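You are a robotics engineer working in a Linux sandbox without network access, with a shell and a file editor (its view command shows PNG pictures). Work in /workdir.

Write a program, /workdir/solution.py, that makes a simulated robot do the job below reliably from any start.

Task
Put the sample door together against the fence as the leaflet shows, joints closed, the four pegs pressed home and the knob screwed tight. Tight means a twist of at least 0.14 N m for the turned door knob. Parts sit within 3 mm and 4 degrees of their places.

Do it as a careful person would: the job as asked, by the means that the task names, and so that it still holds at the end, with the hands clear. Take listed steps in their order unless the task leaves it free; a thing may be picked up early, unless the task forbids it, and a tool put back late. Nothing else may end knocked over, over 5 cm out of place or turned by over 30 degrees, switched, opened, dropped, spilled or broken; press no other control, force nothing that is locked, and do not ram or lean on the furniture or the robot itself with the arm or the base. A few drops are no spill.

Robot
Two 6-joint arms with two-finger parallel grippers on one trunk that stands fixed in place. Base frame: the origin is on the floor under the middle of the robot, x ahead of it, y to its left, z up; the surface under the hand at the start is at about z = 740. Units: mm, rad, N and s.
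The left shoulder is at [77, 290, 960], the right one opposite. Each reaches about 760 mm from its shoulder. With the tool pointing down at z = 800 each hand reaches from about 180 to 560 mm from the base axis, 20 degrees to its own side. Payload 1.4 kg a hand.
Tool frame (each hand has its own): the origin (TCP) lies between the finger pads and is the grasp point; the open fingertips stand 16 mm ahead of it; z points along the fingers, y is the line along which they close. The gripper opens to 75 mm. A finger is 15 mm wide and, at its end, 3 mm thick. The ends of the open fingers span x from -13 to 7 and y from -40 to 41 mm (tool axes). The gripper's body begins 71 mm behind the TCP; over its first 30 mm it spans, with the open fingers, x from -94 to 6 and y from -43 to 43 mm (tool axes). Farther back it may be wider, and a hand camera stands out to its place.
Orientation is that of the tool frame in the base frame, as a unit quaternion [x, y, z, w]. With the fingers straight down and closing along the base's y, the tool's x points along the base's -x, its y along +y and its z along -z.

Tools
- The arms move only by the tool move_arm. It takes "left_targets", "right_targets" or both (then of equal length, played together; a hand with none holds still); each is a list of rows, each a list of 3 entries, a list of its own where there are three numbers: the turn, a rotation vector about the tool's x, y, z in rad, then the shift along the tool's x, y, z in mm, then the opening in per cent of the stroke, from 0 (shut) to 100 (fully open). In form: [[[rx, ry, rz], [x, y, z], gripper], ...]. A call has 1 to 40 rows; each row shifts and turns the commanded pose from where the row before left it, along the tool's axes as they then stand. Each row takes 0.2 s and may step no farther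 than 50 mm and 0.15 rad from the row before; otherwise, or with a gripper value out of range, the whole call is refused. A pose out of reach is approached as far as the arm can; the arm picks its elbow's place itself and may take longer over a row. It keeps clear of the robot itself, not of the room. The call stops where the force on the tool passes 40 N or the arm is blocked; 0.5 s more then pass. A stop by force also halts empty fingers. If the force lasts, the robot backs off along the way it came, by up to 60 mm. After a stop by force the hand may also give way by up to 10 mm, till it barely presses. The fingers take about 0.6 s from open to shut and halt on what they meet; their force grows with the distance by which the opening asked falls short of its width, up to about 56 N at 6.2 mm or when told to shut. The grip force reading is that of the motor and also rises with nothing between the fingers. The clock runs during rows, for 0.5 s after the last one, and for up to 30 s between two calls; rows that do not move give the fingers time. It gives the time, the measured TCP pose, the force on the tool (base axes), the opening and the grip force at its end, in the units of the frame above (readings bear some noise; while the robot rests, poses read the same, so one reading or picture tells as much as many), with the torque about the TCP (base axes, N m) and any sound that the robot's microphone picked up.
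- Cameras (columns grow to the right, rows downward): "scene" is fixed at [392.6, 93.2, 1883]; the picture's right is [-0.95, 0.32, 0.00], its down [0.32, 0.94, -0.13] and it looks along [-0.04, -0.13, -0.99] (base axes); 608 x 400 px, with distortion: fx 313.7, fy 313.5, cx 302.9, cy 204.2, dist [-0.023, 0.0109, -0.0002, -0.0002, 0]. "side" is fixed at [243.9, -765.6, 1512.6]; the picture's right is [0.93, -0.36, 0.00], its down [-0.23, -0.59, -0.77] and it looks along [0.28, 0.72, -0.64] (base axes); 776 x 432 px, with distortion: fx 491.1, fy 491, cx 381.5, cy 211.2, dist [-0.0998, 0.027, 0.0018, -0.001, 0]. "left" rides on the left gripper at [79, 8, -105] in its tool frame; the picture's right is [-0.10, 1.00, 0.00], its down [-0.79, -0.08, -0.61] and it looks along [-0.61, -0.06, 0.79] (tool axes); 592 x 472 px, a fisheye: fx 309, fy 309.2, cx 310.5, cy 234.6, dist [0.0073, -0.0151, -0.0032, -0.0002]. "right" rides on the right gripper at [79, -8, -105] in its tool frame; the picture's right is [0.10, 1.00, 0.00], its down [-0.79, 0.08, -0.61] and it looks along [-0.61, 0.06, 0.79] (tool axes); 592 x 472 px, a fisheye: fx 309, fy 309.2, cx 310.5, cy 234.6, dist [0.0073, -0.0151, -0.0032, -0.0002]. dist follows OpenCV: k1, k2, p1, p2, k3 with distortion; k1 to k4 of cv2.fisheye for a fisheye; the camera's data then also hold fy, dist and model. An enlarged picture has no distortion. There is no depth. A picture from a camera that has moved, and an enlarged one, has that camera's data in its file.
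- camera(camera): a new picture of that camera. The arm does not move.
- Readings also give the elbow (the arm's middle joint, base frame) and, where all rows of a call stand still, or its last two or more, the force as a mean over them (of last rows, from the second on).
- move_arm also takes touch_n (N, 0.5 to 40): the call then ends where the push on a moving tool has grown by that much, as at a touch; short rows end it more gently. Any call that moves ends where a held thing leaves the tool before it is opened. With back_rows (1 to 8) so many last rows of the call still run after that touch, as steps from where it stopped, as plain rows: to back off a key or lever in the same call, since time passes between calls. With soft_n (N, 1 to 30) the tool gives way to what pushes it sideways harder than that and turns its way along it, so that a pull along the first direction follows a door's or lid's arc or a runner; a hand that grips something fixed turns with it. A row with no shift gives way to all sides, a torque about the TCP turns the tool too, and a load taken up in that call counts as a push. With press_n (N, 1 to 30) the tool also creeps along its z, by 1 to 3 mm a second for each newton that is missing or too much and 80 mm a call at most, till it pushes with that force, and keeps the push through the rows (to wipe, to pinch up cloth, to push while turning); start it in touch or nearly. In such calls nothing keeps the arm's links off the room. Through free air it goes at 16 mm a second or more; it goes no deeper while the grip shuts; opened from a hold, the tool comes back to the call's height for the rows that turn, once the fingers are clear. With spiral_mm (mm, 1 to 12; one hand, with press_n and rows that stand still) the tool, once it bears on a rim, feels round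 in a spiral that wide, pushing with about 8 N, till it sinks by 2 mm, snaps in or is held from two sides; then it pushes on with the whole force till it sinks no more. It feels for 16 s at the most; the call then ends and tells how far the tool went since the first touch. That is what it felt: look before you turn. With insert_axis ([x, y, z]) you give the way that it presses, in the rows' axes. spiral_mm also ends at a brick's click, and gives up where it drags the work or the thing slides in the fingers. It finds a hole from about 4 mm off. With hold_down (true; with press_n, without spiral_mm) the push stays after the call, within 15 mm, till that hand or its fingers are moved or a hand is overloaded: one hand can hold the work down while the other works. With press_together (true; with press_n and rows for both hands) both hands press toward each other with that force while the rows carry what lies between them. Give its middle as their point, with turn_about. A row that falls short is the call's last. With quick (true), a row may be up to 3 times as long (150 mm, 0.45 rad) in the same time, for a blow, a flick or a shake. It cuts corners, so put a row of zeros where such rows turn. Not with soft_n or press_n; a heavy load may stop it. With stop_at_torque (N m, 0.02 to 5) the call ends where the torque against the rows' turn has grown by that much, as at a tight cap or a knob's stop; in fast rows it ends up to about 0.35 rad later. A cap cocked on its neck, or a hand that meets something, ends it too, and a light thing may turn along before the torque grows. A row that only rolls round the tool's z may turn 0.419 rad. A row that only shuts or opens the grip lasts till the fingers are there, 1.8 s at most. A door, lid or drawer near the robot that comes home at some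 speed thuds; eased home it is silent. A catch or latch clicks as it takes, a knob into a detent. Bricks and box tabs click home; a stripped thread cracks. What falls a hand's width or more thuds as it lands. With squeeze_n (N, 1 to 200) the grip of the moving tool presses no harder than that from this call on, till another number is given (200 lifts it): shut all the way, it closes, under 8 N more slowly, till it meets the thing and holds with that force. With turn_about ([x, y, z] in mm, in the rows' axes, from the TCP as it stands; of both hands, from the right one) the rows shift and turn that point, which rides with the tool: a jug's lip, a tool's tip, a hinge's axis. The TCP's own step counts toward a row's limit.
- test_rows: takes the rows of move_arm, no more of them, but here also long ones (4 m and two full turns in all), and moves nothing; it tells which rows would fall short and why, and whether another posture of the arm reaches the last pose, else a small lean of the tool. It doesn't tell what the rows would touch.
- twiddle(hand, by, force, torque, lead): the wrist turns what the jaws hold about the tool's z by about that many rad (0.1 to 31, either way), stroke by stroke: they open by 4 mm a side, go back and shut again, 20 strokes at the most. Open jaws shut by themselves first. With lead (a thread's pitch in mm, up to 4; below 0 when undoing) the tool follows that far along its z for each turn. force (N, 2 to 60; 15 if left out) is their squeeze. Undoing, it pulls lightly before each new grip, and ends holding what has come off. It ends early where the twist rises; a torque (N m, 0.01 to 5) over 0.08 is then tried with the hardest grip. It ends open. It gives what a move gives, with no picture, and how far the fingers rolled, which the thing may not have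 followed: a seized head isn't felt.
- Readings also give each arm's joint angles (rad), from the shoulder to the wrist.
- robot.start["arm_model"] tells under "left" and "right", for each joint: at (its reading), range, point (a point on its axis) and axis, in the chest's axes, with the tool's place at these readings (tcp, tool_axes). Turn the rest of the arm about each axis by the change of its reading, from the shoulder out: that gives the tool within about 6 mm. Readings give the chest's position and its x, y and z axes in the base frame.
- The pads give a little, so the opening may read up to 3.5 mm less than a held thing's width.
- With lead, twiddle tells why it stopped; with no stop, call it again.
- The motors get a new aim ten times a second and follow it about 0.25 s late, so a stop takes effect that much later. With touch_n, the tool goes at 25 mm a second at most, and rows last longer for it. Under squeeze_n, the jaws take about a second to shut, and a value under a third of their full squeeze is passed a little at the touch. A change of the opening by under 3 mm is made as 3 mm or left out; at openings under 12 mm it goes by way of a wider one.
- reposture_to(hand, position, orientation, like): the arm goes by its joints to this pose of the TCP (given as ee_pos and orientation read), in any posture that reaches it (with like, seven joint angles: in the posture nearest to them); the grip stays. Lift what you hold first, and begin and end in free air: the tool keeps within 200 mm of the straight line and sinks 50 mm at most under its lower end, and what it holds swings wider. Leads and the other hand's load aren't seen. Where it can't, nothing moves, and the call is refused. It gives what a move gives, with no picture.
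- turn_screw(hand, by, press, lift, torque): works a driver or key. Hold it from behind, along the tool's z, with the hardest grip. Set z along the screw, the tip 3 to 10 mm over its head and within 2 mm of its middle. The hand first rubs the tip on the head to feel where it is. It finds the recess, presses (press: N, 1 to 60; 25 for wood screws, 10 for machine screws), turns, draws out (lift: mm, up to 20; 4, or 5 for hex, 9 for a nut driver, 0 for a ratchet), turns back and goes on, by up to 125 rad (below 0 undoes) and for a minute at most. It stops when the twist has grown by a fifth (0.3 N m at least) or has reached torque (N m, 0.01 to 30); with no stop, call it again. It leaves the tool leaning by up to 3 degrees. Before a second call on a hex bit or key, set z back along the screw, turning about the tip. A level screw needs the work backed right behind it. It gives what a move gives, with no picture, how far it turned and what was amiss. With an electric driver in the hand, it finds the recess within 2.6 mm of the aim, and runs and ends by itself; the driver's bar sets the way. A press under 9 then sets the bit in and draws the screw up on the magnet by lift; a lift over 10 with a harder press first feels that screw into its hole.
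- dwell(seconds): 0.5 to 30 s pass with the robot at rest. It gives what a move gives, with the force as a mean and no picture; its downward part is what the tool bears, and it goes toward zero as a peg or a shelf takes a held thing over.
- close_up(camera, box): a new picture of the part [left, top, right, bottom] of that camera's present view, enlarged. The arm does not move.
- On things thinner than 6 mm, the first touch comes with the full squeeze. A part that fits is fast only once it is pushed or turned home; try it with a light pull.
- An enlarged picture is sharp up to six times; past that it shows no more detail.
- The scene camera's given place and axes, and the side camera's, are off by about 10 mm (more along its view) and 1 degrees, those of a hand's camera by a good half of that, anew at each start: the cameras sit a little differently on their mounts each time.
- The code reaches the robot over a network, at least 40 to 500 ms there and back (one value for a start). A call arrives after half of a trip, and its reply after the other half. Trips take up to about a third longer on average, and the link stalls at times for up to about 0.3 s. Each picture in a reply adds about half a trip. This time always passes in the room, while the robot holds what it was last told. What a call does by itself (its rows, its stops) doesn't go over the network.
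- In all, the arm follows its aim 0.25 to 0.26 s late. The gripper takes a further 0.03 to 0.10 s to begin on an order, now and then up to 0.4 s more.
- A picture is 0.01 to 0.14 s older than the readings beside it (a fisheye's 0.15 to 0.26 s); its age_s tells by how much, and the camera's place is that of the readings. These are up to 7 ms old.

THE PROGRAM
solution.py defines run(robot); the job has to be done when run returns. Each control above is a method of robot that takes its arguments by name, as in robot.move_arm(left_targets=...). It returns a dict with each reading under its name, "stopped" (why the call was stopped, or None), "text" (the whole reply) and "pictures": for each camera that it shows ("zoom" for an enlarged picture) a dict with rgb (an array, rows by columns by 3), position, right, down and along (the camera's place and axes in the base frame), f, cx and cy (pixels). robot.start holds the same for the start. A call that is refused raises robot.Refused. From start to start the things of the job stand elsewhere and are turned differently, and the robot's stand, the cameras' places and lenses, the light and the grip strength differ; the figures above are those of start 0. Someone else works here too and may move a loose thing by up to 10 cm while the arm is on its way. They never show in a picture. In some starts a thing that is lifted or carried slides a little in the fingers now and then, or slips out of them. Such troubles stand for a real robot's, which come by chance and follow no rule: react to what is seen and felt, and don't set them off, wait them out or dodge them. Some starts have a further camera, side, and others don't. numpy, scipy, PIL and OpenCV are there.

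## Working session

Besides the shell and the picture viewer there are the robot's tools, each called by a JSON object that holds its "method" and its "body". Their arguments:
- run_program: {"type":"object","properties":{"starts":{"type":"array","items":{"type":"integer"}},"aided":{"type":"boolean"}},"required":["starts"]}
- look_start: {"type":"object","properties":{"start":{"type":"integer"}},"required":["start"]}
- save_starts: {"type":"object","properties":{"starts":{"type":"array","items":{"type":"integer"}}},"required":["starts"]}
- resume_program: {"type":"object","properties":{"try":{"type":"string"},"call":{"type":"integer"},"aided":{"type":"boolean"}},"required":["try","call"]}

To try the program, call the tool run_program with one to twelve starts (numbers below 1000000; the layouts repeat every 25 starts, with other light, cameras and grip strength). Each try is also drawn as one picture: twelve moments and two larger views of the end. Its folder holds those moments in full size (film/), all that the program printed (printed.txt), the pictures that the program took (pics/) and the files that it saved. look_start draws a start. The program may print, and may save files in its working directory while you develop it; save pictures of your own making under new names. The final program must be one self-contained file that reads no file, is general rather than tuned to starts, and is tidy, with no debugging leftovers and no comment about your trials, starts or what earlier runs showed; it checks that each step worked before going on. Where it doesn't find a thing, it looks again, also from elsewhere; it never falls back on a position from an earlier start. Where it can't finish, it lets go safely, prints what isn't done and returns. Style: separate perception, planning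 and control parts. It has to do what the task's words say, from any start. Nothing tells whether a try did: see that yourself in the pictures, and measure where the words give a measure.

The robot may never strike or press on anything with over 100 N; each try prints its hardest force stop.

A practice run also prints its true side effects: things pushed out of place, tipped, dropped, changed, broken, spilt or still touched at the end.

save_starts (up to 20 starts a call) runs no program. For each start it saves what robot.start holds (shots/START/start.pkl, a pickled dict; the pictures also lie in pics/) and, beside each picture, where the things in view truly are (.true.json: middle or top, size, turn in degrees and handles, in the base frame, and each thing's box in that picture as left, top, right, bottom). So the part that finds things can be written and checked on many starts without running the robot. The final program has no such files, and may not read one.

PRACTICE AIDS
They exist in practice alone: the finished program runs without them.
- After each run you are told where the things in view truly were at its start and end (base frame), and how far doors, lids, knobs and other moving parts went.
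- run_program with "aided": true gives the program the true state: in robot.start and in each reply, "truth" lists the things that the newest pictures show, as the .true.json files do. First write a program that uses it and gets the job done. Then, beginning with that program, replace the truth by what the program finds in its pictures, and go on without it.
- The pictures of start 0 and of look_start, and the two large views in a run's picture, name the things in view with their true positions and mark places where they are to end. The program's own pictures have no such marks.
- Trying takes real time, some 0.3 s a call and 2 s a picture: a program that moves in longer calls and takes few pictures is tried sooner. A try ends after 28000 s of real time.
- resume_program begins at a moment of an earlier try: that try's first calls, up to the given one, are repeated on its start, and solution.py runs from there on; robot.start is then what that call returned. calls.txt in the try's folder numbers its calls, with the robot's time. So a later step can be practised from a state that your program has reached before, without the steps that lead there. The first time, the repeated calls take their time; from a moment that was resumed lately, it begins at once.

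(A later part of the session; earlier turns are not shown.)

```bash
cd /workdir; cat src/50_arm.py
```

```text
# ----------------------------------------------------------------------------
# Control: the arms
# ----------------------------------------------------------------------------

JOINTS = [0, 1, 3, 4, 5, 6]
SHOULDER = 1
STIFFNESS = np.array([80.0, 80.0, 80.0, 10.0, 10.0, 10.0]) * 1000
FRICTION_LAG = np.radians([0.5, 1.8, 0.8, 1.0, 0.8, 0.8])
SLIP_NOISE = np.radians([0.1, 0.2, 0.3, 0.2, 0.15, 0.13])
SLIDING = np.radians([0.3, 0.15, 0.15, 0.15, 0.15, 0.15])
PLAY = np.radians(0.25)
WEIGHT_SAG = np.radians([0, 0.2, 0.2, 0.5, 0.5, 0.5])
USUAL_WEIGHTS = np.array([0, 8, 5, 0.6, 0, 0])
POSE_NOISE = spread(0.15, 0.1)
JOINT_NOISE = math.radians(0.03)
STRAIGHTEST_ELBOW = 0.6
LENS = (79, 0, -105, 1)
BASE_FRONT = 195.0
BASE_TOP = 865.0
CROSSING = 160.0
TIP = (0, 0, FINGERTIP)
NO_FORCE = np.zeros(3)
FULL_SQUEEZE = 200


class Chain:
    """An arm's kinematics, as the robot states them."""

    def __init__(self, start, side):
        model = start["arm_model"][side]
        chest = pose(start["chest position"], Rotation.from_matrix(np.transpose(start["chest axes"])).as_matrix())
        self.zero = np.array(model["at"])[JOINTS]
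        self.low, self.high = np.array(model["range"])[JOINTS].T
        self.low[2] = STRAIGHTEST_ELBOW - 0.1
        self.pivots = carry(chest, np.array(model["point"])[JOINTS])
        self.axes = unit(np.array(model["axis"])[JOINTS]) @ chest[:3, :3].T
        self.screws = np.zeros((6, 4, 4))
        self.screws[:, :3, :3] = np.cross(np.eye(3), self.axes[:, None])
        self.screws[:, :3, 3] = np.cross(self.pivots, self.axes)
        self.tool = chest @ pose(model["tcp"], Rotation.from_matrix(np.transpose(model["tool_axes"])).as_matrix())

    def frames(self, joints):
        """The tool's pose, and each joint's axis and a point on it. Takes one set of joints or many."""
        angles = (joints - self.zero)[..., None, None]
        steps = np.eye(4) + np.sin(angles) * self.screws + (1 - np.cos(angles)) * (self.screws @ self.screws)
        links = np.stack(list(itertools.accumulate(np.moveaxis(steps, -3, 0), np.matmul)), axis=-3)
        axes, pivots = (np.einsum("...nij,nj->...ni", links[..., :3, :3], items) for items in (self.axes, self.pivots))
        return links[..., -1, :, :] @ self.tool, axes, pivots + links[..., :3, 3]

    def place(self, joints):
        return self.frames(joints)[0]

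    def jacobian(self, joints, point=(0, 0, 0)):
        """How a point of the tool shifts, and how the tool turns, with each joint."""
        tool, axes, pivots = self.frames(joints)
        return np.vstack([np.cross(axes, carry(tool, point) - pivots).T, axes.T])

    def guess(self, targets):
        """Joints that head the arm and the hand about the right way for these poses."""
        def bearing(p):
            return np.arctan2(p[..., 1, 3] - self.pivots[0, 1], p[..., 0, 3] - self.pivots[0, 0])
        swing = bearing(targets) - bearing(self.tool)
        turn = targets[..., :3, :3] @ self.tool[:3, :3].T
        yaw = np.arctan2(turn[..., 1, 0] - turn[..., 0, 1], turn[..., 0, 0] + turn[..., 1, 1])
        joints = np.tile(self.zero, (*swing.shape, 1))
        joints[..., 0] += swing * np.sign(self.axes[0, 2])
        joints[..., 5] = wrap(joints[..., 5] + (yaw - swing) * np.sign(self.axes[5, 2]))
        return joints

    def solve(self, targets, joints):
        """The joints for one pose or many, from nearby ones; NaN where there are none."""
        for _ in range(20):
            tool, axes, pivots = self.frames(joints)
            turn = rotation_vector(targets[..., :3, :3] @ np.swapaxes(tool[..., :3, :3], -1, -2))
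            error = np.concatenate([targets[..., :3, 3] - tool[..., :3, 3], 200 * turn], axis=-1)
            missed = np.linalg.norm(error, axis=-1, keepdims=True) > 0.005
            if not missed.any():
                break
            slopes = np.concatenate([np.cross(axes, tool[..., None, :3, 3] - pivots), 200 * axes], axis=-1)
            step = np.linalg.solve(slopes @ np.swapaxes(slopes, -1, -2) + 4 * np.eye(6), slopes @ error[..., None])[..., 0]
            joints = joints + step / np.maximum(1, np.abs(step).max(axis=-1, keepdims=True) / 0.5)
        return np.where(missed, np.nan, joints)

    def margin(self, joints):
        """How far the joints are from their ends, and the hand from where the robot won't let it go; below 0 if beyond.

        The hand's camera is kept off the robot's base, and the hand off the other arm's side.
        """
        tool = self.place(joints)
        lens = tool @ LENS
        clear = np.minimum(np.maximum(lens[..., 0] - BASE_FRONT, lens[..., 2] - BASE_TOP),
                           CROSSING + np.sign(self.pivots[0, 1]) * tool[..., 1, 3]) / 150
        return np.nan_to_num(np.minimum(np.minimum(joints - self.low, self.high - joints).min(axis=-1), clear), nan=-1.0)

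    def weights(self, joints):
        """About how the arm's own weight loads each joint (N m)."""
        tool, axes, pivots = self.frames(joints)
        masses = np.array([0, 1.4, 1.0, 0.45, 0.4, 0.8])
        centres = (pivots + np.vstack([pivots[1:], tool[:3, 3]])) / 2
        return np.array([masses[j:] @ np.cross(centres[j:] - pivots[j], (0, 0, -0.00981)) @ axes[j] for j in range(6)])


class Calibration:
    """Where an arm's tool truly is over the kit, learnt from its camera (a Kalman filter).

    The unknowns are the kit's pose, the tool's pose on the wrist, and for each
    joint an offset, its give under weight, its play and a passing error.
    """

    PASSING = np.radians([0.15, 0.1, 0.12, 0.15, 0.15, 0.15])

    def __init__(self, chain, kit):
        self.chain = chain
        self.kit = kit
        self.state = np.zeros(36)
        self.covariance = np.diag(np.concatenate([
            spread(20, 1.5, 2, 0.2), spread(4, 0.7), np.radians(np.full(6, 2.0)),
            (0.0001, 0.002, 0.002, 0.005, 0.01, 0.001), np.radians([0.25, 0.06, 0.08, 0.08, 0.08, 0.08]),
            self.PASSING]) ** 2)
        self.seen_at = chain.zero

    def kept(self, joints):
        """How much of the passing error is left this far from the last picture."""
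        return math.exp(-np.linalg.norm(joints - self.seen_at) / 0.5)

    def factors(self, joints, play):
        return np.hstack([np.eye(6), np.diag(self.chain.weights(joints)), np.diag(play), np.eye(6) * self.kept(joints)])

    def frames(self):
        return nudge(self.kit, self.state[:6]), nudge(np.eye(4), self.state[6:12])

    def tool(self, joints, play):
        kit, wrist = self.frames()
        return inverse(kit) @ self.chain.place(joints + self.factors(joints, play) @ self.state[12:]) @ wrist

    def true_joints(self, targets, near=None):
        kit, wrist = self.frames()
        targets = kit @ targets @ inverse(wrist)
        return self.chain.solve(targets, self.chain.guess(targets) if near is None else near)

    def joints(self, target, near, play):
        """The readings at which the tool truly has a pose; NaN if there are none."""
        true = self.true_joints(target, near)
        readings = true - self.factors(true, play) @ self.state[12:]
        return true - self.factors(readings, play) @ self.state[12:]

    def margins(self, targets):
        """How far the joints would be from their ends at each of many poses."""
        return self.chain.margin(self.true_joints(targets) - self.state[12:18])

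    def bearing(self, place):
        """The yaw in which a place on the kit lies from the shoulder."""
        away = place[:3, 3] - carry(inverse(self.frames()[0]), self.chain.pivots[0])
        return math.atan2(away[1], away[0])

    def expect(self, joints, play, mount):
        """Get ready for a picture from here. Gives the camera's pose and its covariance."""
        kept = self.kept(joints)
        self.state[30:] *= kept
        self.covariance[30:] *= kept
        self.covariance[:, 30:] *= kept
        self.covariance[30:, 30:] += np.diag(self.PASSING ** 2) * (1.2 - kept ** 2)
        self.seen_at = joints
        camera, state = self.tool(joints, play) @ mount, self.state
        self.slopes = np.empty((6, len(state)))
        for index, step in enumerate(1e-5 * np.eye(len(state))):
            self.state = state + step
            self.slopes[:, index] = gap(camera, self.tool(joints, play) @ mount) / 1e-5
        self.state, self.camera = state, camera
        return camera, self.slopes @ self.covariance @ self.slopes.T

    def learn(self, camera, covariance):
        """Take in what the picture made of the expected camera."""
        expected = self.slopes @ self.covariance @ self.slopes.T
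        gain = self.covariance @ self.slopes.T @ np.linalg.inv(expected)
        self.state = self.state + gain @ gap(self.camera, camera)
        self.covariance = self.covariance - gain @ (expected - covariance) @ gain.T


class Lag:
    """By how much each joint stays behind its command (a Kalman filter).

    The unknowns are how far the robot's command lies from where it is thought to be,
    each joint's bias and its lag from friction (both in part from the arm's weight).
    """

    def __init__(self, chain):
        self.chain = chain
        self.state = np.r_[np.zeros(18), FRICTION_LAG, np.zeros(6)]
        self.covariance = np.diag(np.r_[np.zeros(6), np.radians(np.full(6, 0.15)), WEIGHT_SAG, 0.25 * FRICTION_LAG,
                                        WEIGHT_SAG] ** 2)

    def factors(self, joints, direction):
        weights = self.chain.weights(joints)
        return np.hstack([np.eye(6), np.diag(weights), np.diag(direction),
                          np.diag(direction * (np.abs(weights) - USUAL_WEIGHTS))])

    def lead(self, joints, direction):
        return self.factors(joints, direction * np.ones(6)) @ self.state[6:]

    def twists(self, joints):
        _, axes, pivots = self.chain.frames(joints)
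        return np.vstack([np.cross(pivots, axes).T, axes.T])

    def forget_command(self, joints, doubt):
        twists = self.twists(joints) * doubt
        self.covariance[:6] = self.covariance[:, :6] = 0
        self.covariance[:6, :6] = twists @ twists.T

    def learn(self, joints, lag, direction, way):
        """Take in the lag after a move, and give the correction for the commanded pose.

        Direction tells which way each joint slid last (0 if it stuck). A lag
        that is far from the expected one comes from a touch and counts little.
        """
        self.covariance[6:12, 6:12] += np.eye(6) * math.radians(0.02 + 0.1 * min(way, 1.0)) ** 2
        rows = np.hstack([-np.linalg.inv(self.twists(joints)), self.factors(joints, direction)])
        noise = np.diag(np.where(direction != 0, SLIP_NOISE, FRICTION_LAG) ** 2)
        expected, surprise = rows @ self.covariance @ rows.T, lag - rows @ self.state
        oddness = surprise @ np.linalg.solve(expected + noise, surprise)
        gain = self.covariance @ rows.T @ np.linalg.inv(expected + noise * max(1.0, oddness / 20) ** 2)
        self.state = self.state + gain @ surprise
        self.covariance = self.covariance - gain @ rows @ self.covariance
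        correction = pose(self.state[:3].copy(), rotation(self.state[3:6]))
        self.state[:6] = 0
        return correction


class Arm:
    """Moves one hand to true poses over the kit, in spite of soft joints with friction."""

    def __init__(self, robot, side):
        self.robot = robot
        self.side = side
        self.chain = Chain(robot.start, side)
        self.lag = Lag(self.chain)
        self.play = np.zeros(6)
        self.snaps = 0
        self.joints = np.array(robot.start[f"{side}_joint angles"])[JOINTS]
        self.read(robot.start)
        self.find_command(SLIP_NOISE)
        self.grip = 100.0
        self.calibration = None
        self.stated_mount = inverse(self.reading) @ stated_pose(robot.start["pictures"][side])
        self.mount = None
        self.held = None
        self.hold = None
        self.parked = False

    def read(self, reply):
        """Take in a reply. The joints' coarse readings are refined by that of the tool's pose."""
        joints = np.array(reply[f"{self.side}_joint angles"])[JOINTS]
        tool = pose(reply[f"{self.side}_ee_pos"], Rotation.from_quat(reply[f"{self.side}_orientation"]).as_matrix())
        slopes = self.chain.jacobian(joints) / POSE_NOISE[:, None]
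        joints += np.linalg.solve(slopes.T @ slopes + np.eye(6) / JOINT_NOISE ** 2,
                                  slopes.T @ (gap(self.chain.place(joints), tool) / POSE_NOISE))
        self.pass_through(joints)
        self.opening = reply[f"{self.side}_gripper_width"]
        self.reading = tool
        self.snaps += "snap" in str(reply.get("heard"))
        self.reply = reply

    def pass_through(self, joints):
        self.play = np.clip(self.play + (joints - self.joints) / PLAY, -1, 1)
        self.joints = joints

    @property
    def tool(self):
        return self.calibration.tool(self.joints, self.play)

    @property
    def is_shut(self):
        return self.opening < 3

    @property
    def load(self):
        """The pose of what the hand holds."""
        return self.tool @ self.hold

    def joints_for(self, target, near=None):
        joints = self.calibration.joints(target, near, self.play)
        if self.chain.margin(joints) < 0:
            raise Trouble(f"the {self.side} arm can't reach {np.round(target[:3, 3])}")
        return joints

    def slopes(self, point, joints=None):
        """How a point of the tool shifts over the kit, and how the tool turns, with each joint."""
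        slopes = self.chain.jacobian(self.joints if joints is None else joints, point)
        return twice(self.calibration.frames()[0][:3, :3].T) @ slopes

    def plunge(self, point):
        """Where a point of the tool goes for each mm of height as the shoulder alone turns."""
        way = self.slopes(point)[:3, SHOULDER]
        return way / way[2]

    def leaning(self, joints, force, point):
        """By how much the joints have to be led so that a point of the tool pushes with a force (and a torque, N mm)."""
        return self.slopes(point, joints)[:len(force)].T @ force / STIFFNESS

    @property
    def twist(self):
        """The torque (N m) against a clockwise turn about the vertical, with the arm's own friction."""
        return self.reply[f"{self.side}_torque"][2]

    def row(self, target):
        """The row that takes the command to a pose, rounded as the robot takes it."""
        step = inverse(self.commanded) @ target
        turn, shift = rotation_vector(step[:3, :3]).round(4), step[:3, 3].round(1)
        self.commanded = self.commanded @ pose(shift, rotation(turn))
        return [turn.tolist(), shift.tolist(), float(self.grip)]

    def send(self, commands, rest=0, **options):
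        """Run through joint commands, one a row, and stand still for some more rows."""
        rows, stride = [], 3.2 if options.get("quick") else 1
        for command in commands:
            whole = gap(self.commanded, self.chain.place(command))
            count = int(max(np.linalg.norm(whole[:3]) / 40, np.linalg.norm(whole[3:]) / 0.13) / stride) + 1
            rows += [self.row(self.chain.place(joints)) for joints in np.linspace(self.command, command, count + 1)[1:]]
            self.command = command
        rows += [[[0, 0, 0], [0, 0, 0], float(self.grip)]] * rest
        for first in range(0, len(rows), 40):
            self.read(self.robot.move_arm(**{f"{self.side}_targets": rows[first:first + 40]}, **options))
            trouble = self.reply["stopped"] or any("out of reach" in key for key in self.reply)
            if trouble:
                self.find_command(2 * FRICTION_LAG)
            if trouble and (commands or self.held or "left the tool" not in str(self.reply["stopped"])):
                raise Trouble(f"the {self.side} arm stopped short: {self.reply['stopped'] or 'out of reach'}")
            if self.held and self.is_shut:
                raise Trouble(f"the {self.held.kind} has slipped out of the {self.side} hand")

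    def find_command(self, doubt):
        """Where the robot has set the command by itself, take it to lie where the arm is."""
        self.command = self.joints + self.lag.lead(self.joints, 0)
        self.commanded = self.chain.place(self.command)
        self.lag.forget_command(self.joints, doubt)

    def run(self, path, force=None, point=TIP):
        """Follow a path of joint readings. Each joint that is to move is led by its lag, the others rest in the middle.

        A move in touch has a force, with which a point of the tool pushes.
        """
        stops = np.vstack([self.joints, *path])
        directions = np.sign(np.diff(stops, axis=0)) * (np.abs(np.diff(stops, axis=0)) > 1e-5)
        if len(path) > 1:
            path, directions = stops, np.vstack([directions[0], directions])
        self.send([joints + self.lag.lead(joints, direction) + (0 if force is None else self.leaning(joints, force, point))
                   for joints, direction in zip(path, directions)], rest=1)
        moved = (self.joints - np.where(directions[-1] > 0, stops.min(axis=0), stops.max(axis=0))) * directions[-1]
        self.play = np.where(moved > 2 * PLAY, directions[-1], self.play)
        if force is None:
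            slid, way = np.where(moved > SLIDING, directions[-1], 0), float(np.linalg.norm(self.joints - stops[0]))
            self.commanded = self.lag.learn(self.joints, self.command - self.joints, slid, way) @ self.commanded
            self.command = self.chain.solve(self.commanded, self.command)

    def swing(self, target, pace=30.0):
        """Go to a pose with the hand's height and lean kept even: straight with a load, else as the joints like best."""
        start, goal = self.tool, self.joints_for(target)
        count = int(1.3 * max(np.linalg.norm(gap(start, target)[:3]), 300 * np.abs(goal - self.joints).max()) / pace) + 3
        shares = np.arange(1, count + 1) / count
        leans = [pose((0, 0, end[2, 3]), rotation((0, 0, -heading(end))) @ end[:3, :3]) for end in (start, target)]
        path = []
        for share in 0.3 * shares + 0.7 * (3 * shares ** 2 - 2 * shares ** 3):
            plain = self.joints + share * (goal - self.joints)
            tool = self.calibration.tool(plain, self.play)
            over = (blend(start, target, share) if self.held else tool)[:2, 3]
            even = self.calibration.joints(flat(*over, heading(tool)) @ blend(*leans, share), plain, self.play)
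            path.append(even if self.chain.margin(even) > 0 else plain)
        self.run(path)
        if np.linalg.norm(self.error(target)[:3]) > 8:
            self.lag.forget_command(self.joints, 2 * FRICTION_LAG)

    def trace(self, targets, force=None, point=TIP):
        path = [self.joints]
        for target in targets:
            path.append(self.joints_for(target, path[-1]))
        self.run(path[1:], force, point)

    def line(self, target, pace=8.0, force=None, point=TIP):
        """Move the tool straight to a pose."""
        start = self.tool
        whole = gap(start, target)
        count = int(max(np.linalg.norm(whole[:3]), 150 * np.linalg.norm(whole[3:])) / pace) + 1
        self.trace([blend(start, target, share) for share in np.arange(1, count + 1) / count], force, point)

    def orbit(self, start, centre, angle, rise=0.0, force=None):
        """From a pose, turn the tool about the vertical through a point and raise it on the way."""
        count = int(abs(angle) / 0.125) + 1
        self.trace([flat(*centre[:2], share * angle, share * rise) @ shifted(start, *-centre[:2])
                    for share in np.arange(1, count + 1) / count], force, carry(inverse(start), centre))

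    def dip(self, depth, point):
        """Lower a point of the tool by the shoulder alone. That way is exact, as no other joint slips."""
        step = np.eye(6)[SHOULDER] * -depth / self.slopes(point)[2, SHOULDER]
        self.run([self.joints + step * share for share in (0.33, 0.67, 1)], NO_FORCE)

    def can_push(self, joints, force, point):
        """Whether the robot lets the command stay as far beyond the arm as this push needs."""
        lead = gap(self.chain.place(joints), self.chain.place(joints + self.leaning(joints, force, point)))
        return np.linalg.norm(lead[:3]) < 116 and np.linalg.norm(lead[3:]) < math.radians(15.3)

    def push(self, joints, force, point):
        """Push on something fixed, which the tool touches with the joints at these readings."""
        self.send([joints + self.lag.lead(joints, 0) + self.leaning(joints, force, point)], rest=1)

    def thrust(self, joints, steady, peak, point):
        """From a steady push, push harder for a moment."""
        low, high = (joints + self.lag.lead(joints, 0) + self.leaning(joints, force, point) for force in (steady, peak))
        self.send([high, high, low, low], quick=True)

    def relax(self):
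        self.run([self.joints], NO_FORCE)

    def error(self, target, point=(0, 0, 0)):
        """The step that would bring a point of the tool to where the target has it."""
        return gap(self.tool @ pose(point), target @ pose(point))

    def measure(self, tolerance, point, dipping):
        """Turns an error into shares of the tolerance. Before a dip, what counts sideways is where the dip would end."""
        scale = np.eye(6)
        if dipping:
            scale[:2, 2] = -self.plunge(point)[:2]
        return scale / tolerance[:, None]

    def correction(self, error, measure, point):
        """The joint steps likeliest to bring an error within its tolerance. Each joint that moves adds its slip."""
        slopes, wanted = measure @ self.slopes(point), measure @ error
        options = []
        for chosen in np.array(list(itertools.product((False, True), repeat=6)))[1:]:
            step = np.zeros(6)
            step[chosen] = np.linalg.lstsq(slopes[:, chosen], wanted, rcond=None)[0]
            left = wanted - slopes @ step
            scatter = np.linalg.norm(slopes * SLIP_NOISE * np.where(chosen, 1, 0.15), axis=1)
            options.append((np.prod(ndtr((1 - left) / scatter) - ndtr((-1 - left) / scatter)), step))
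        return max(options, key=lambda option: option[0])[1]

    def is_at(self, target, tolerance, point=(0, 0, 0), dipping=False):
        return np.abs(self.measure(tolerance, point, dipping) @ self.error(target, point)).max() <= 1

    def settle(self, target, tolerance, point=(0, 0, 0), dipping=False, tries=8):
        """Correct the pose till a point of the tool is within the tolerance, which widens a little with each try.

        A joint that hasn't moved is led a little farther the next time.
        """
        extra = np.zeros(6)
        for attempt in range(tries):
            if self.is_at(target, tolerance * (1 + 0.08 * attempt), point, dipping):
                return
            step = self.correction(self.error(target, point), self.measure(tolerance, point, dipping), point)
            extra *= extra * step > 0
            before = self.joints
            self.run([before + step + extra])
            stuck = (np.abs(step) > 2 * SLIDING) & ((self.joints - before) * step < 0.3 * step ** 2)
            most = FRICTION_LAG * (0.5 if dipping else 1)
            extra = np.clip(extra + stuck * np.sign(step) * 2 * SLIDING, -most, most)
        error = self.error(target, point)
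        if np.linalg.norm(error[:3]) > 5:
            raise Trouble(f"the {self.side} hand is held back by {error[:3].round()} mm")

    def set_opening(self, opening):
        self.grip = float(np.clip(100 * opening / STROKE, 0, 100))
        self.send([], 2)

    def shut(self, squeeze=FULL_SQUEEZE):
        self.grip = 0.0
        self.send([], 2, squeeze_n=squeeze)

    def picture(self):
        """A picture from the hand's camera, taken at rest."""
        for _ in range(3):
            picture = self.robot.camera(camera=self.side)["pictures"][self.side]
            drift = gap(self.reading, stated_pose(picture) @ inverse(self.stated_mount))
            if np.all(np.abs(drift) < spread(2, 0.6)):
                break
            self.send([], 1)
        return picture
```

```bash
cd /workdir; cat src/60_skills.py
```

```text
# ----------------------------------------------------------------------------
# Control: handling the parts
# ----------------------------------------------------------------------------

PARKED = np.array([-1.05, 0.0, 1.8, 1.3, math.pi / 2, 0.0])
LOOKOUTS = ((-40, 90, 130, 0, 0.3), (-90, 130, 100, -1.2, 0.2), (-20, 250, 90, 0, 0.3), (-20, 380, 150, 0, 0.4),
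            (-140, 380, 130, 0, 0), (-140, 200, 130, 0, 0), (-140, 20, 130, 0, 0))
COARSE = spread(1.5, 1.2, 1.3, 1.5)
UNKNOWN_HEIGHT = spread(0.3, 0.01, 2, 0.03)
UP = np.array([0.0, 0.0, 1.0])
HOVER = 3.5
SLIDING_FORCE = 0.6
TIGHT = 0.2
PITCH = 0.7
PEG_SEAT = 3.0
HARDEST_PUSH = 51
SLIPPING_SQUEEZE = 32


class Worker:
    """Picks, places and pushes parts with one hand at a time, while the other keeps out of the way."""

    def __init__(self, robot):
        self.robot = robot
        self.bench = Bench(robot)
        self.arms = [Arm(robot, side) for side in ("left", "right")]
        self.planner = Planner(self.arms, self.bench)
        for arm in self.arms:
            arm.calibration = Calibration(arm.chain, self.bench.frame)

    def lift_needed(self, arm, tool):
        """How far a tool pose has to rise till the hand, and what it holds, clear everything on the kit."""
        points = [carry(tool, finger_shape(0).corners), carry(tool, HAND.corners)]
        if arm.held:
            points.append(carry(tool @ arm.hold, arm.held.shape.corners))
        tops = [carry(part.pose, part.shape.corners)[:, 2].max() + 14 for part in self.bench.parts]
        return max([TRAVEL_HEIGHT] + tops) - np.vstack(points)[:, 2].min()

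    def lift_off(self, arm):
        """Lift a held part a little. A peg that sits tight in its holder is pulled; anything else that sticks is left."""
        start = arm.tool
        in_holder = arm.held.kind == "peg" and abs(arm.load[1, 3] - HOLDER_Y) < 10
        for pull in (0, 5, 10, 15) if in_holder else (0,):
            arm.line(raised(start, 20), 7, pull * UP, arm.hold[:3, 3])
            if arm.tool[2, 3] > start[2, 3] + 9:
                return
        kind = arm.held.kind
        arm.line(start, force=NO_FORCE)
        self.let_go(arm)
        raise Trouble(f"the {kind} is stuck")

    def rise(self, arm):
        if arm.held and self.lift_needed(arm, arm.tool) > 30:
            self.lift_off(arm)
        height = self.lift_needed(arm, arm.tool)
        if height > 5:
            high = raised(arm.tool, height)
            if arm.calibration.margins(np.array([arm.tool, high])).min() > 0.01:
                arm.line(high, pace=10)
            else:
                arm.dip(-height, TIP)

    def park(self, arm):
        if not arm.parked:
            self.rise(arm)
            arm.swing(arm.calibration.tool(PARKED, arm.play), pace=40)
            arm.parked = True

    def survey(self):
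        for arm in self.arms:
            self.park(arm)
        self.bench.survey()

    def look_out(self, arm, x, y, z, yaw, tilt):
        """Look at the arm's own side of the kit from high up. Gives the view."""
        side = 1 if arm.side == "left" else -1
        arm.swing(pointing(x, side * y, z, side * yaw, tilt))
        return self.bench.look(arm)[0]

    def employ(self, arm):
        """Get a hand ready to move over the kit. The first time, it gets its bearings."""
        for other in self.arms:
            if other is not arm:
                self.park(other)
        arm.parked = False
        if arm.mount is None:
            arm.calibration = Calibration(arm.chain, self.bench.frame)
            for lookout in LOOKOUTS[:3]:
                self.look_out(arm, *lookout)
        self.rise(arm)

    def scout(self, kind):
        """Look for a missing part with the hands' cameras."""
        for arm, lookout in itertools.product(self.arms, LOOKOUTS):
            if self.bench.missing(kind):
                self.employ(arm)
                with contextlib.suppress(Trouble):
                    self.bench.find_missing([self.look_out(arm, *lookout)])

    def travel(self, arm, tool):
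        """Go over a tool pose. A load that juts out toward the leaflet is drawn back first."""
        self.employ(arm)
        jutting = carry(arm.load, arm.held.shape.corners)[:, 0].max() - KIT_HALF[0] if arm.held else 0
        if jutting > 10:
            arm.line(shifted(arm.tool, x=-jutting), pace=20)
        arm.swing(raised(tool, max(self.lift_needed(arm, tool), 15)))

    def reach_for(self, arm, part, tool):
        """Go over a tool pose, given in a part's frame, and look. Tells if the part lies as was thought."""
        planned = grip_frame(arm, part.kind, part.pose)
        self.travel(arm, planned @ tool)
        self.bench.inspect(arm, part)
        return np.all(np.abs(gap(planned, grip_frame(arm, part.kind, part.pose))) < spread(5, 5))

    def pick(self, arm, part, grip):
        """Shut the fingers on a part under the hand, and see how they hold it."""
        arm.set_opening(grip.opening)
        arm.line(raised(grip_frame(arm, part.kind, part.pose) @ grip.tool, 22))
        if self.bench.look(arm, part)[1].shares[part] < 0.25:
            raise Trouble(f"the {part.kind} has gone from under the hand")
        frame = grip_frame(arm, part.kind, part.pose)
        if grip.opening - grip.width < 12:
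            arm.settle(raised(frame @ grip.tool, 20), spread(1, 1, 2, 1.5), TIP)
        arm.line(frame @ grip.tool, pace=5)
        arm.settle(frame @ grip.tool, COARSE if part.kind in FLAT_PARTS else spread(0.9, 3, 1, 1.2))
        if part.kind in ROUND_PARTS:
            part.pose = frame
        if part.kind == "peg" and part.has_fallen:
            arm.dip(carry(arm.tool, finger_shape(0).corners)[:, 2].min() - part.bottom, TIP)
        arm.shut()
        if not grip.width - 7 < arm.opening < grip.width + 3:
            raise Trouble(f"the fingers missed the {part.kind}")
        self.bench.parts.remove(part)
        arm.held, arm.hold = part, clamped(part.kind, inverse(arm.tool) @ part.pose)
        part.doubt = spread(1.2, 1, 0.2, 0.6) if is_level(part) else spread(3, 6)
        self.bench.look(arm)
        part.doubt = np.maximum(part.doubt, spread(1.5, 1.5))

    def take(self, part, goal, aside=False):
        """Pick a part up in a grip that serves at its goal, and give the arm; or only put it aside.

        On the way it may be drawn nearer, or set down for a new grip.
        """
        for _ in range(10):
            plan = self.planner.fetch(part, goal, aside)
            if plan is None:
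                self.draw_near(part, goal)
                continue
            arm, grip, final = plan
            if arm.mount is None:
                self.employ(arm)
            elif self.reach_for(arm, part, grip.tool):
                self.pick(arm, part, grip)
                if final:
                    return arm
                self.set_down(arm, goal, aside)
                if aside:
                    return None
        raise Trouble(f"the {part.kind} doesn't stay where it is seen")

    def draw_near(self, part, goal):
        plan = self.planner.drag(part, goal) if part.kind in ("board", "tongued stile") else None
        if plan is None:
            raise Trouble(f"no hand can take the {part.kind}")
        self.shove(part, lambda: plan[1], plan[0])

    def set_down(self, arm, goal, aside=False):
        """Put the held part on a free piece of the mat."""
        self.rise(arm)
        self.bench.look(arm)
        plan = self.planner.parking(arm, goal, aside)
        if not plan:
            raise Trouble(f"there is no free place for the {arm.held.kind}")
        arm.hold = inverse(plan[1].tool)
        self.put(arm, lambda: plan[2], spread(3, 3, 1.5, 1.5))

    def holding_at(self, arm, place):
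        """The tool's pose that has the held part at a place."""
        return grip_frame(arm, arm.held.kind, place) @ inverse(arm.hold)

    def carry_to(self, arm, aim):
        """Carry the held part to over its aim, and look from there."""
        self.travel(arm, self.holding_at(arm, aim()))
        self.bench.look(arm)
        if arm.held.kind in FLAT_PARTS:
            above = self.holding_at(arm, raised(aim(), THICKNESS + 6))
            arm.line(above)
            arm.settle(above, 2 * COARSE)
        arm.line(self.holding_at(arm, raised(aim(), HOVER + 2)), pace=6)

    def line_up(self, arm, aim, tolerance, point=(0, 0, 0)):
        """Hold a point of the part just so over its aim that a dip will end there."""
        for _ in range(3):
            self.bench.look(arm)
            lever = carry(arm.hold, point)
            target = shifted(self.holding_at(arm, aim()), *(HOVER * arm.plunge(lever)))
            if arm.is_at(target, 1.3 * tolerance, lever, dipping=True):
                return
            arm.settle(target, tolerance, lever, dipping=True)

    def put(self, arm, aim, tolerance, point=(0, 0, 0)):
        """Set the held part down on the mat. The aim is a function, as every look may correct it."""
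        self.carry_to(arm, aim)
        self.line_up(arm, aim, tolerance, point)
        for _ in range(3 if arm.held.kind in FLAT_PARTS else 6):
            height = gap(aim(), arm.load)[2]
            if height > 0.6 or arm.held.kind in ROUND_PARTS:
                arm.dip(max(height + 0.6, 1.5 * (arm.held.kind in ROUND_PARTS)), arm.hold[:3, 3])
            if height - gap(aim(), arm.load)[2] < 0.4 and height < 3:
                break
        load = arm.load
        if lean_of(load) > 0.6:
            self.let_go(arm, shifted(load, z=-Body(arm.held.kind, load).bottom), level_doubt(4, 5))
        else:
            self.let_go(arm, flat(*load[:2, 3], yaw_of(load)), level_doubt(1.5, 1))

    def let_go(self, arm, place=None, doubt=UNKNOWN_HEIGHT):
        """Open the fingers on a part that rests at a place, or else level where the hand has it, and see where it is."""
        part, load = arm.held, arm.load
        arm.held = None
        self.bench.parts.append(part)
        part.pose = place if place is not None else load if lean_of(load) > 0.6 else facing(load, yaw_of(load))
        part.doubt = doubt
        arm.set_opening(arm.opening + 2 + 2 * FINGER_ROOM)
        self.rise(arm)
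        self.bench.look(arm, part)

    def withdraw(self, arm, x):
        """Draw the held part back out of the frame, turning it straight about the end that is least far in."""
        load = arm.load
        yaw = round(yaw_of(load) / math.pi) * math.pi
        behind = load[0, 3] - abs(math.sin(yaw_of(load))) * arm.held.shape.high[1]
        for place in (behind, min(x, behind)):
            arm.line(self.holding_at(arm, flat(place, load[1, 3], yaw, load[2, 3] + 0.5)), 3, NO_FORCE)
        self.bench.unsettle()

    def get_behind(self, part, aim, side, along):
        """Set the fingers just off a flat part's +x or -x side. Gives the arm and its tool's pose in the part's frame."""
        back = flat(6 * side, 0)
        for _ in range(3):
            way = self.planner.way(part, pushers(part.kind, side, along), [part.pose @ back, aim()])
            if way is None:
                raise Trouble(f"no hand can push the {part.kind}")
            arm, grip = way
            if self.reach_for(arm, part, back @ grip.tool):
                arm.set_opening(grip.opening)
                start = part.pose @ back
                arm.line(start @ grip.tool, pace=6)
                arm.settle(start @ grip.tool, spread(1.2, 1, 1.3, 1.5), TIP)
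                return arm, shifted(grip.tool, y=-arm.error(start @ grip.tool, TIP)[:3] @ start[:3, 1])
        raise Trouble(f"the {part.kind} doesn't stay where it is seen")

    def note_push(self, arm, part, tool):
        reached = arm.tool @ inverse(tool)
        part.pose, part.doubt = flat(*reached[:2, 3], yaw_of(reached)), level_doubt(2.5, 2)
        self.bench.unsettle()

    def guide(self, arm, part, aim, tool, mouth):
        """Push a stile over the tips of both tenons by short steps, looking after each to keep it on its line.

        Gives the tool's pose in the stile's frame as corrected, and whether the stile went on squarely.
        """
        x, y = part.pose[:2, 3]
        reached = []
        for _ in range(12):
            x = min(x + 4, part.pose[0, 3] + 8)
            y = np.clip(y + np.clip(aim()[1, 3] - part.pose[1, 3], -3, 3), part.pose[1, 3] - 6, part.pose[1, 3] + 6)
            arm.line(flat(x, y) @ tool, 3, np.array([SLIDING_FORCE, 0, 0]))
            before = part.pose
            self.note_push(arm, part, tool)
            part.pose = flat(max(before[0, 3], part.pose[0, 3]), before[1, 3])
            self.bench.look(arm, part)
            square = abs(yaw_of(part.pose)) < 0.025
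            reached.append(part.pose[0, 3])
            if reached[-1] > mouth + (6 if square else 0) or (len(reached) > 4 and np.ptp(reached[-4:]) < 1):
                break
        return shifted(tool, y=y - part.pose[1, 3]), square and reached[-1] > mouth - 1

    def shove(self, part, aim, side, force=0.0, along=0, mouth=None):
        """Slide a flat part over the mat to its aim, with the fingers against its +x or -x side."""
        arm, tool = self.get_behind(part, aim, side, along)
        square = True
        if mouth is not None:
            tool, square = self.guide(arm, part, aim, tool, mouth)
        if square:
            start, place = part.pose, aim()
            direction = -side * place[:3, 0]
            length = np.linalg.norm(gap(start, place)[:3])
            for way in [*np.arange(10, length - 4, 20), length]:
                target = blend(start, place, way / max(length, 1e-6)) @ tool
                arm.line(target, 5, NO_FORCE)
                short = arm.error(target, TIP)[:3] @ direction
                if short > 7:
                    break
            if force:
                arm.line(shifted(target, *(direction * (1 - short))), 5, force * direction)
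            self.note_push(arm, part, tool)
        arm.line(raised(part.pose @ flat(6 * side, 0) @ tool, 4), force=NO_FORCE)
        self.rise(arm)
        self.bench.look(arm, part)

    def steer(self, rail, side, place):
        """Swing a rail's free end sideways to where a pose has it, by shutting the fingers round its tenon."""
        way = self.planner.way(rail, tenon_grips(side), [place])
        if way is None:
            raise Trouble("no hand can reach the rail's tenon")
        arm, grip = way
        self.travel(arm, place @ grip.tool)
        arm.set_opening(grip.opening)
        arm.line(place @ grip.tool, pace=6)
        self.bench.look(arm)
        arm.settle(place @ grip.tool, np.r_[2, 0.5, spread(0, 1.5, 1.5, 2)[2:]], TIP)
        arm.set_opening(grip.width - 0.5)
        arm.set_opening(grip.opening)
        self.bench.unsettle()
        self.rise(arm)
        self.bench.look(arm, rail)

    def seek(self, arm, aim):
        """Lower the held peg till it goes into its hole, or the knob till it drops over the stud."""
        for _ in range(3):
            self.carry_to(arm, aim)
            seeker = Seeker()
            for _ in range(4):
                self.line_up(arm, lambda: shifted(aim(), *seeker.best()), spread(0.4, 5, 1.2, 1.3))
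                for _ in range(2):
                    if gap(aim(), arm.load)[2] > -2.5:
                        arm.dip(gap(aim(), arm.load)[2] + 4, arm.hold[:3, 3])
                if arm.held.kind == "peg" and self.sink(arm, aim()) > 5.5:
                    return
                eye = self.bench.look(arm)[0].pose[:3, 3]
                foot, rim = arm.held.pose[:3, 3], aim()[:3, 3]
                if arm.held.kind == "knob" and foot[2] < rim[2] - 2.2:
                    return
                touching = eye + (foot - eye) * (eye[2] - rim[2]) / (eye[2] - foot[2])
                arm.hold = inverse(arm.tool) @ shifted(arm.load, *(touching - foot))
                seeker.missed((touching - rim)[:2])
                arm.dip(-HOVER, arm.hold[:3, 3])
        raise Trouble(f"the {arm.held.kind} doesn't find its seat")

    def sink(self, arm, hole):
        """Let the held peg down its hole with a light push. Gives how deep it has gone."""
        force = 0.0
        while force < 9 and arm.load[2, 3] > PEG_SEAT + 0.5:
            height = arm.load[2, 3]
            target = self.holding_at(arm, pose((*hole[:2, 3], max(height - 4, PEG_SEAT - 2))))
            arm.line(target, 2, -force * UP, arm.hold[:3, 3])
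            if arm.load[2, 3] > height - 1.5:
                force += 4
        arm.relax()
        return hole[2, 3] - arm.load[2, 3]

    def press(self, arm, snaps):
        """Press the held peg harder and harder till more snaps than these have been heard, or the robot stops the push.

        A push that leans away from the shoulder bends the soft wrist less. What is still too much for it is given as
        a short thrust.
        """
        joints, point = arm.joints, carry(arm.hold, (0, 0, (THICKNESS - PEG_SEAT) / 2))
        outward, steady = rotation((0, 0, arm.calibration.bearing(arm.load))), NO_FORCE
        with contextlib.suppress(Trouble):
            for force in itertools.takewhile(lambda _: arm.snaps == snaps, range(9, HARDEST_PUSH + 1, 3)):
                pushes = [outward @ (share, 0, -1) * force for share in (0.05, 0.1, 0.15, 0.2)]
                bearable = [push for push in pushes if arm.can_push(joints, push, point)]
                if bearable:
                    steady = bearable[0]
                    arm.push(joints, steady, point)
                else:
                    arm.thrust(joints, steady, pushes[-1], point)
        arm.push(joints, NO_FORCE, point)
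        self.bench.unsettle()

    def start_thread(self, arm, stud):
        """Set the held knob on the stud and turn it with a push, so that its thread takes."""
        tool = flat(0, 0, -heading(inverse(arm.hold))) @ inverse(arm.hold)
        first, last = self.planner.sweep(arm, stud(), tool)
        arm.hold = inverse(flat(0, 0, first - arm.calibration.bearing(stud())) @ tool)
        self.seek(arm, stud)
        arm.line(arm.tool, force=-4 * UP, point=arm.hold[:3, 3])
        arm.orbit(arm.tool, arm.load[:3, 3], last - first, force=-8 * UP)
        arm.relax()
        self.bench.unsettle()
        self.bench.look(arm)
        if arm.load[2, 3] > STUD_TOP - 4:
            raise Trouble("the knob hasn't gone down over the stud")
        self.let_go(arm)

    def close_on(self, arm, knob, stud, tool, squeeze):
        """Look at the knob between the open fingers, and shut them on it."""
        knob.pose, knob.doubt = pose((*stud()[:2, 3], knob.pose[2, 3])), spread(0.7, 0.01, 1.5, 0.03)
        self.bench.unsettle()
        self.bench.look(arm, knob)
        arm.settle(facing(knob.pose, heading(arm.tool)) @ tool, spread(1, 10, 1.3, 1.5))
        arm.shut(squeeze)
        if not 24 < arm.opening < 34:
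            raise Trouble("the fingers missed the knob")

    def screw(self, arm, knob, stud, grip):
        """Screw the knob down, stroke by stroke, in a grip that slips once it is tight.

        A first stroke with open fingers shows how much of the twist comes from the arm's own friction.
        """
        first, last = self.planner.sweep(arm, knob.pose, grip.tool)
        self.travel(arm, facing(knob.pose, first) @ grip.tool)
        arm.set_opening(grip.opening)
        self.bench.look(arm)
        arm.line(facing(knob.pose, first) @ grip.tool, pace=5)
        arm.orbit(facing(knob.pose, first) @ grip.tool, knob.pose[:3, 3], last - first)
        friction, squeeze, tight_strokes = arm.twist, SLIPPING_SQUEEZE, 0
        for _ in range(math.ceil(12 * math.tau / (first - last))):
            arm.orbit(facing(knob.pose, last) @ grip.tool, knob.pose[:3, 3], first - last)
            self.close_on(arm, knob, stud, grip.tool, squeeze)
            push = 6 if knob.pose[2, 3] > STUD_TOP - 7.5 else 2
            arm.orbit(arm.tool, knob.pose[:3, 3], last - first, PITCH * (last - first) / math.tau, -push * UP)
            tight_strokes = tight_strokes + 1 if arm.twist - friction > TIGHT else 0
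            if not tight_strokes and knob.pose[2, 3] < THICKNESS + 1 and arm.twist - friction > TIGHT / 2:
                squeeze += 6
            arm.relax()
            arm.set_opening(grip.opening)
            if tight_strokes == 2:
                break
        self.bench.unsettle()
        self.rise(arm)
        self.bench.look(arm, knob)
        if tight_strokes < 2 or knob.pose[2, 3] > THICKNESS + 2:
            raise Trouble("the knob hasn't come tight on its seat")

    def recover(self):
        """After trouble, get both hands empty and clear of the parts."""
        self.bench.stale = True
        for arm in (arm for arm in self.arms if not arm.parked):
            if arm.held and arm.is_shut:
                arm.held.pose, arm.held.doubt = arm.load, UNKNOWN_HEIGHT
                self.bench.parts += [arm.held] * bool(arm.held.bottom < ground(self.bench.bodies, arm.held.middle))
                arm.held = None
            if arm.held:
                self.unload(arm)
            else:
                arm.relax()
                arm.set_opening(arm.opening + 10)
            self.rise(arm)

    def unload(self, arm):
        """Let go of a part safely: where it is if it stands on something, else on a free piece of the mat."""
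        arm.relax()
        part = arm.held
        part.pose = arm.load
        clear = part.bottom - float(ground(self.bench.bodies, part.middle))
        if clear > 2:
            try:
                return self.set_down(arm, Goal([], usual_grips(part.kind)), aside=True)
            except Trouble:
                if not arm.held or arm.is_shut:
                    raise
            part.pose = arm.load
            arm.line(raised(arm.tool, float(ground(self.bench.bodies, part.middle)) - part.bottom), force=NO_FORCE)
        return self.let_go(arm)
```

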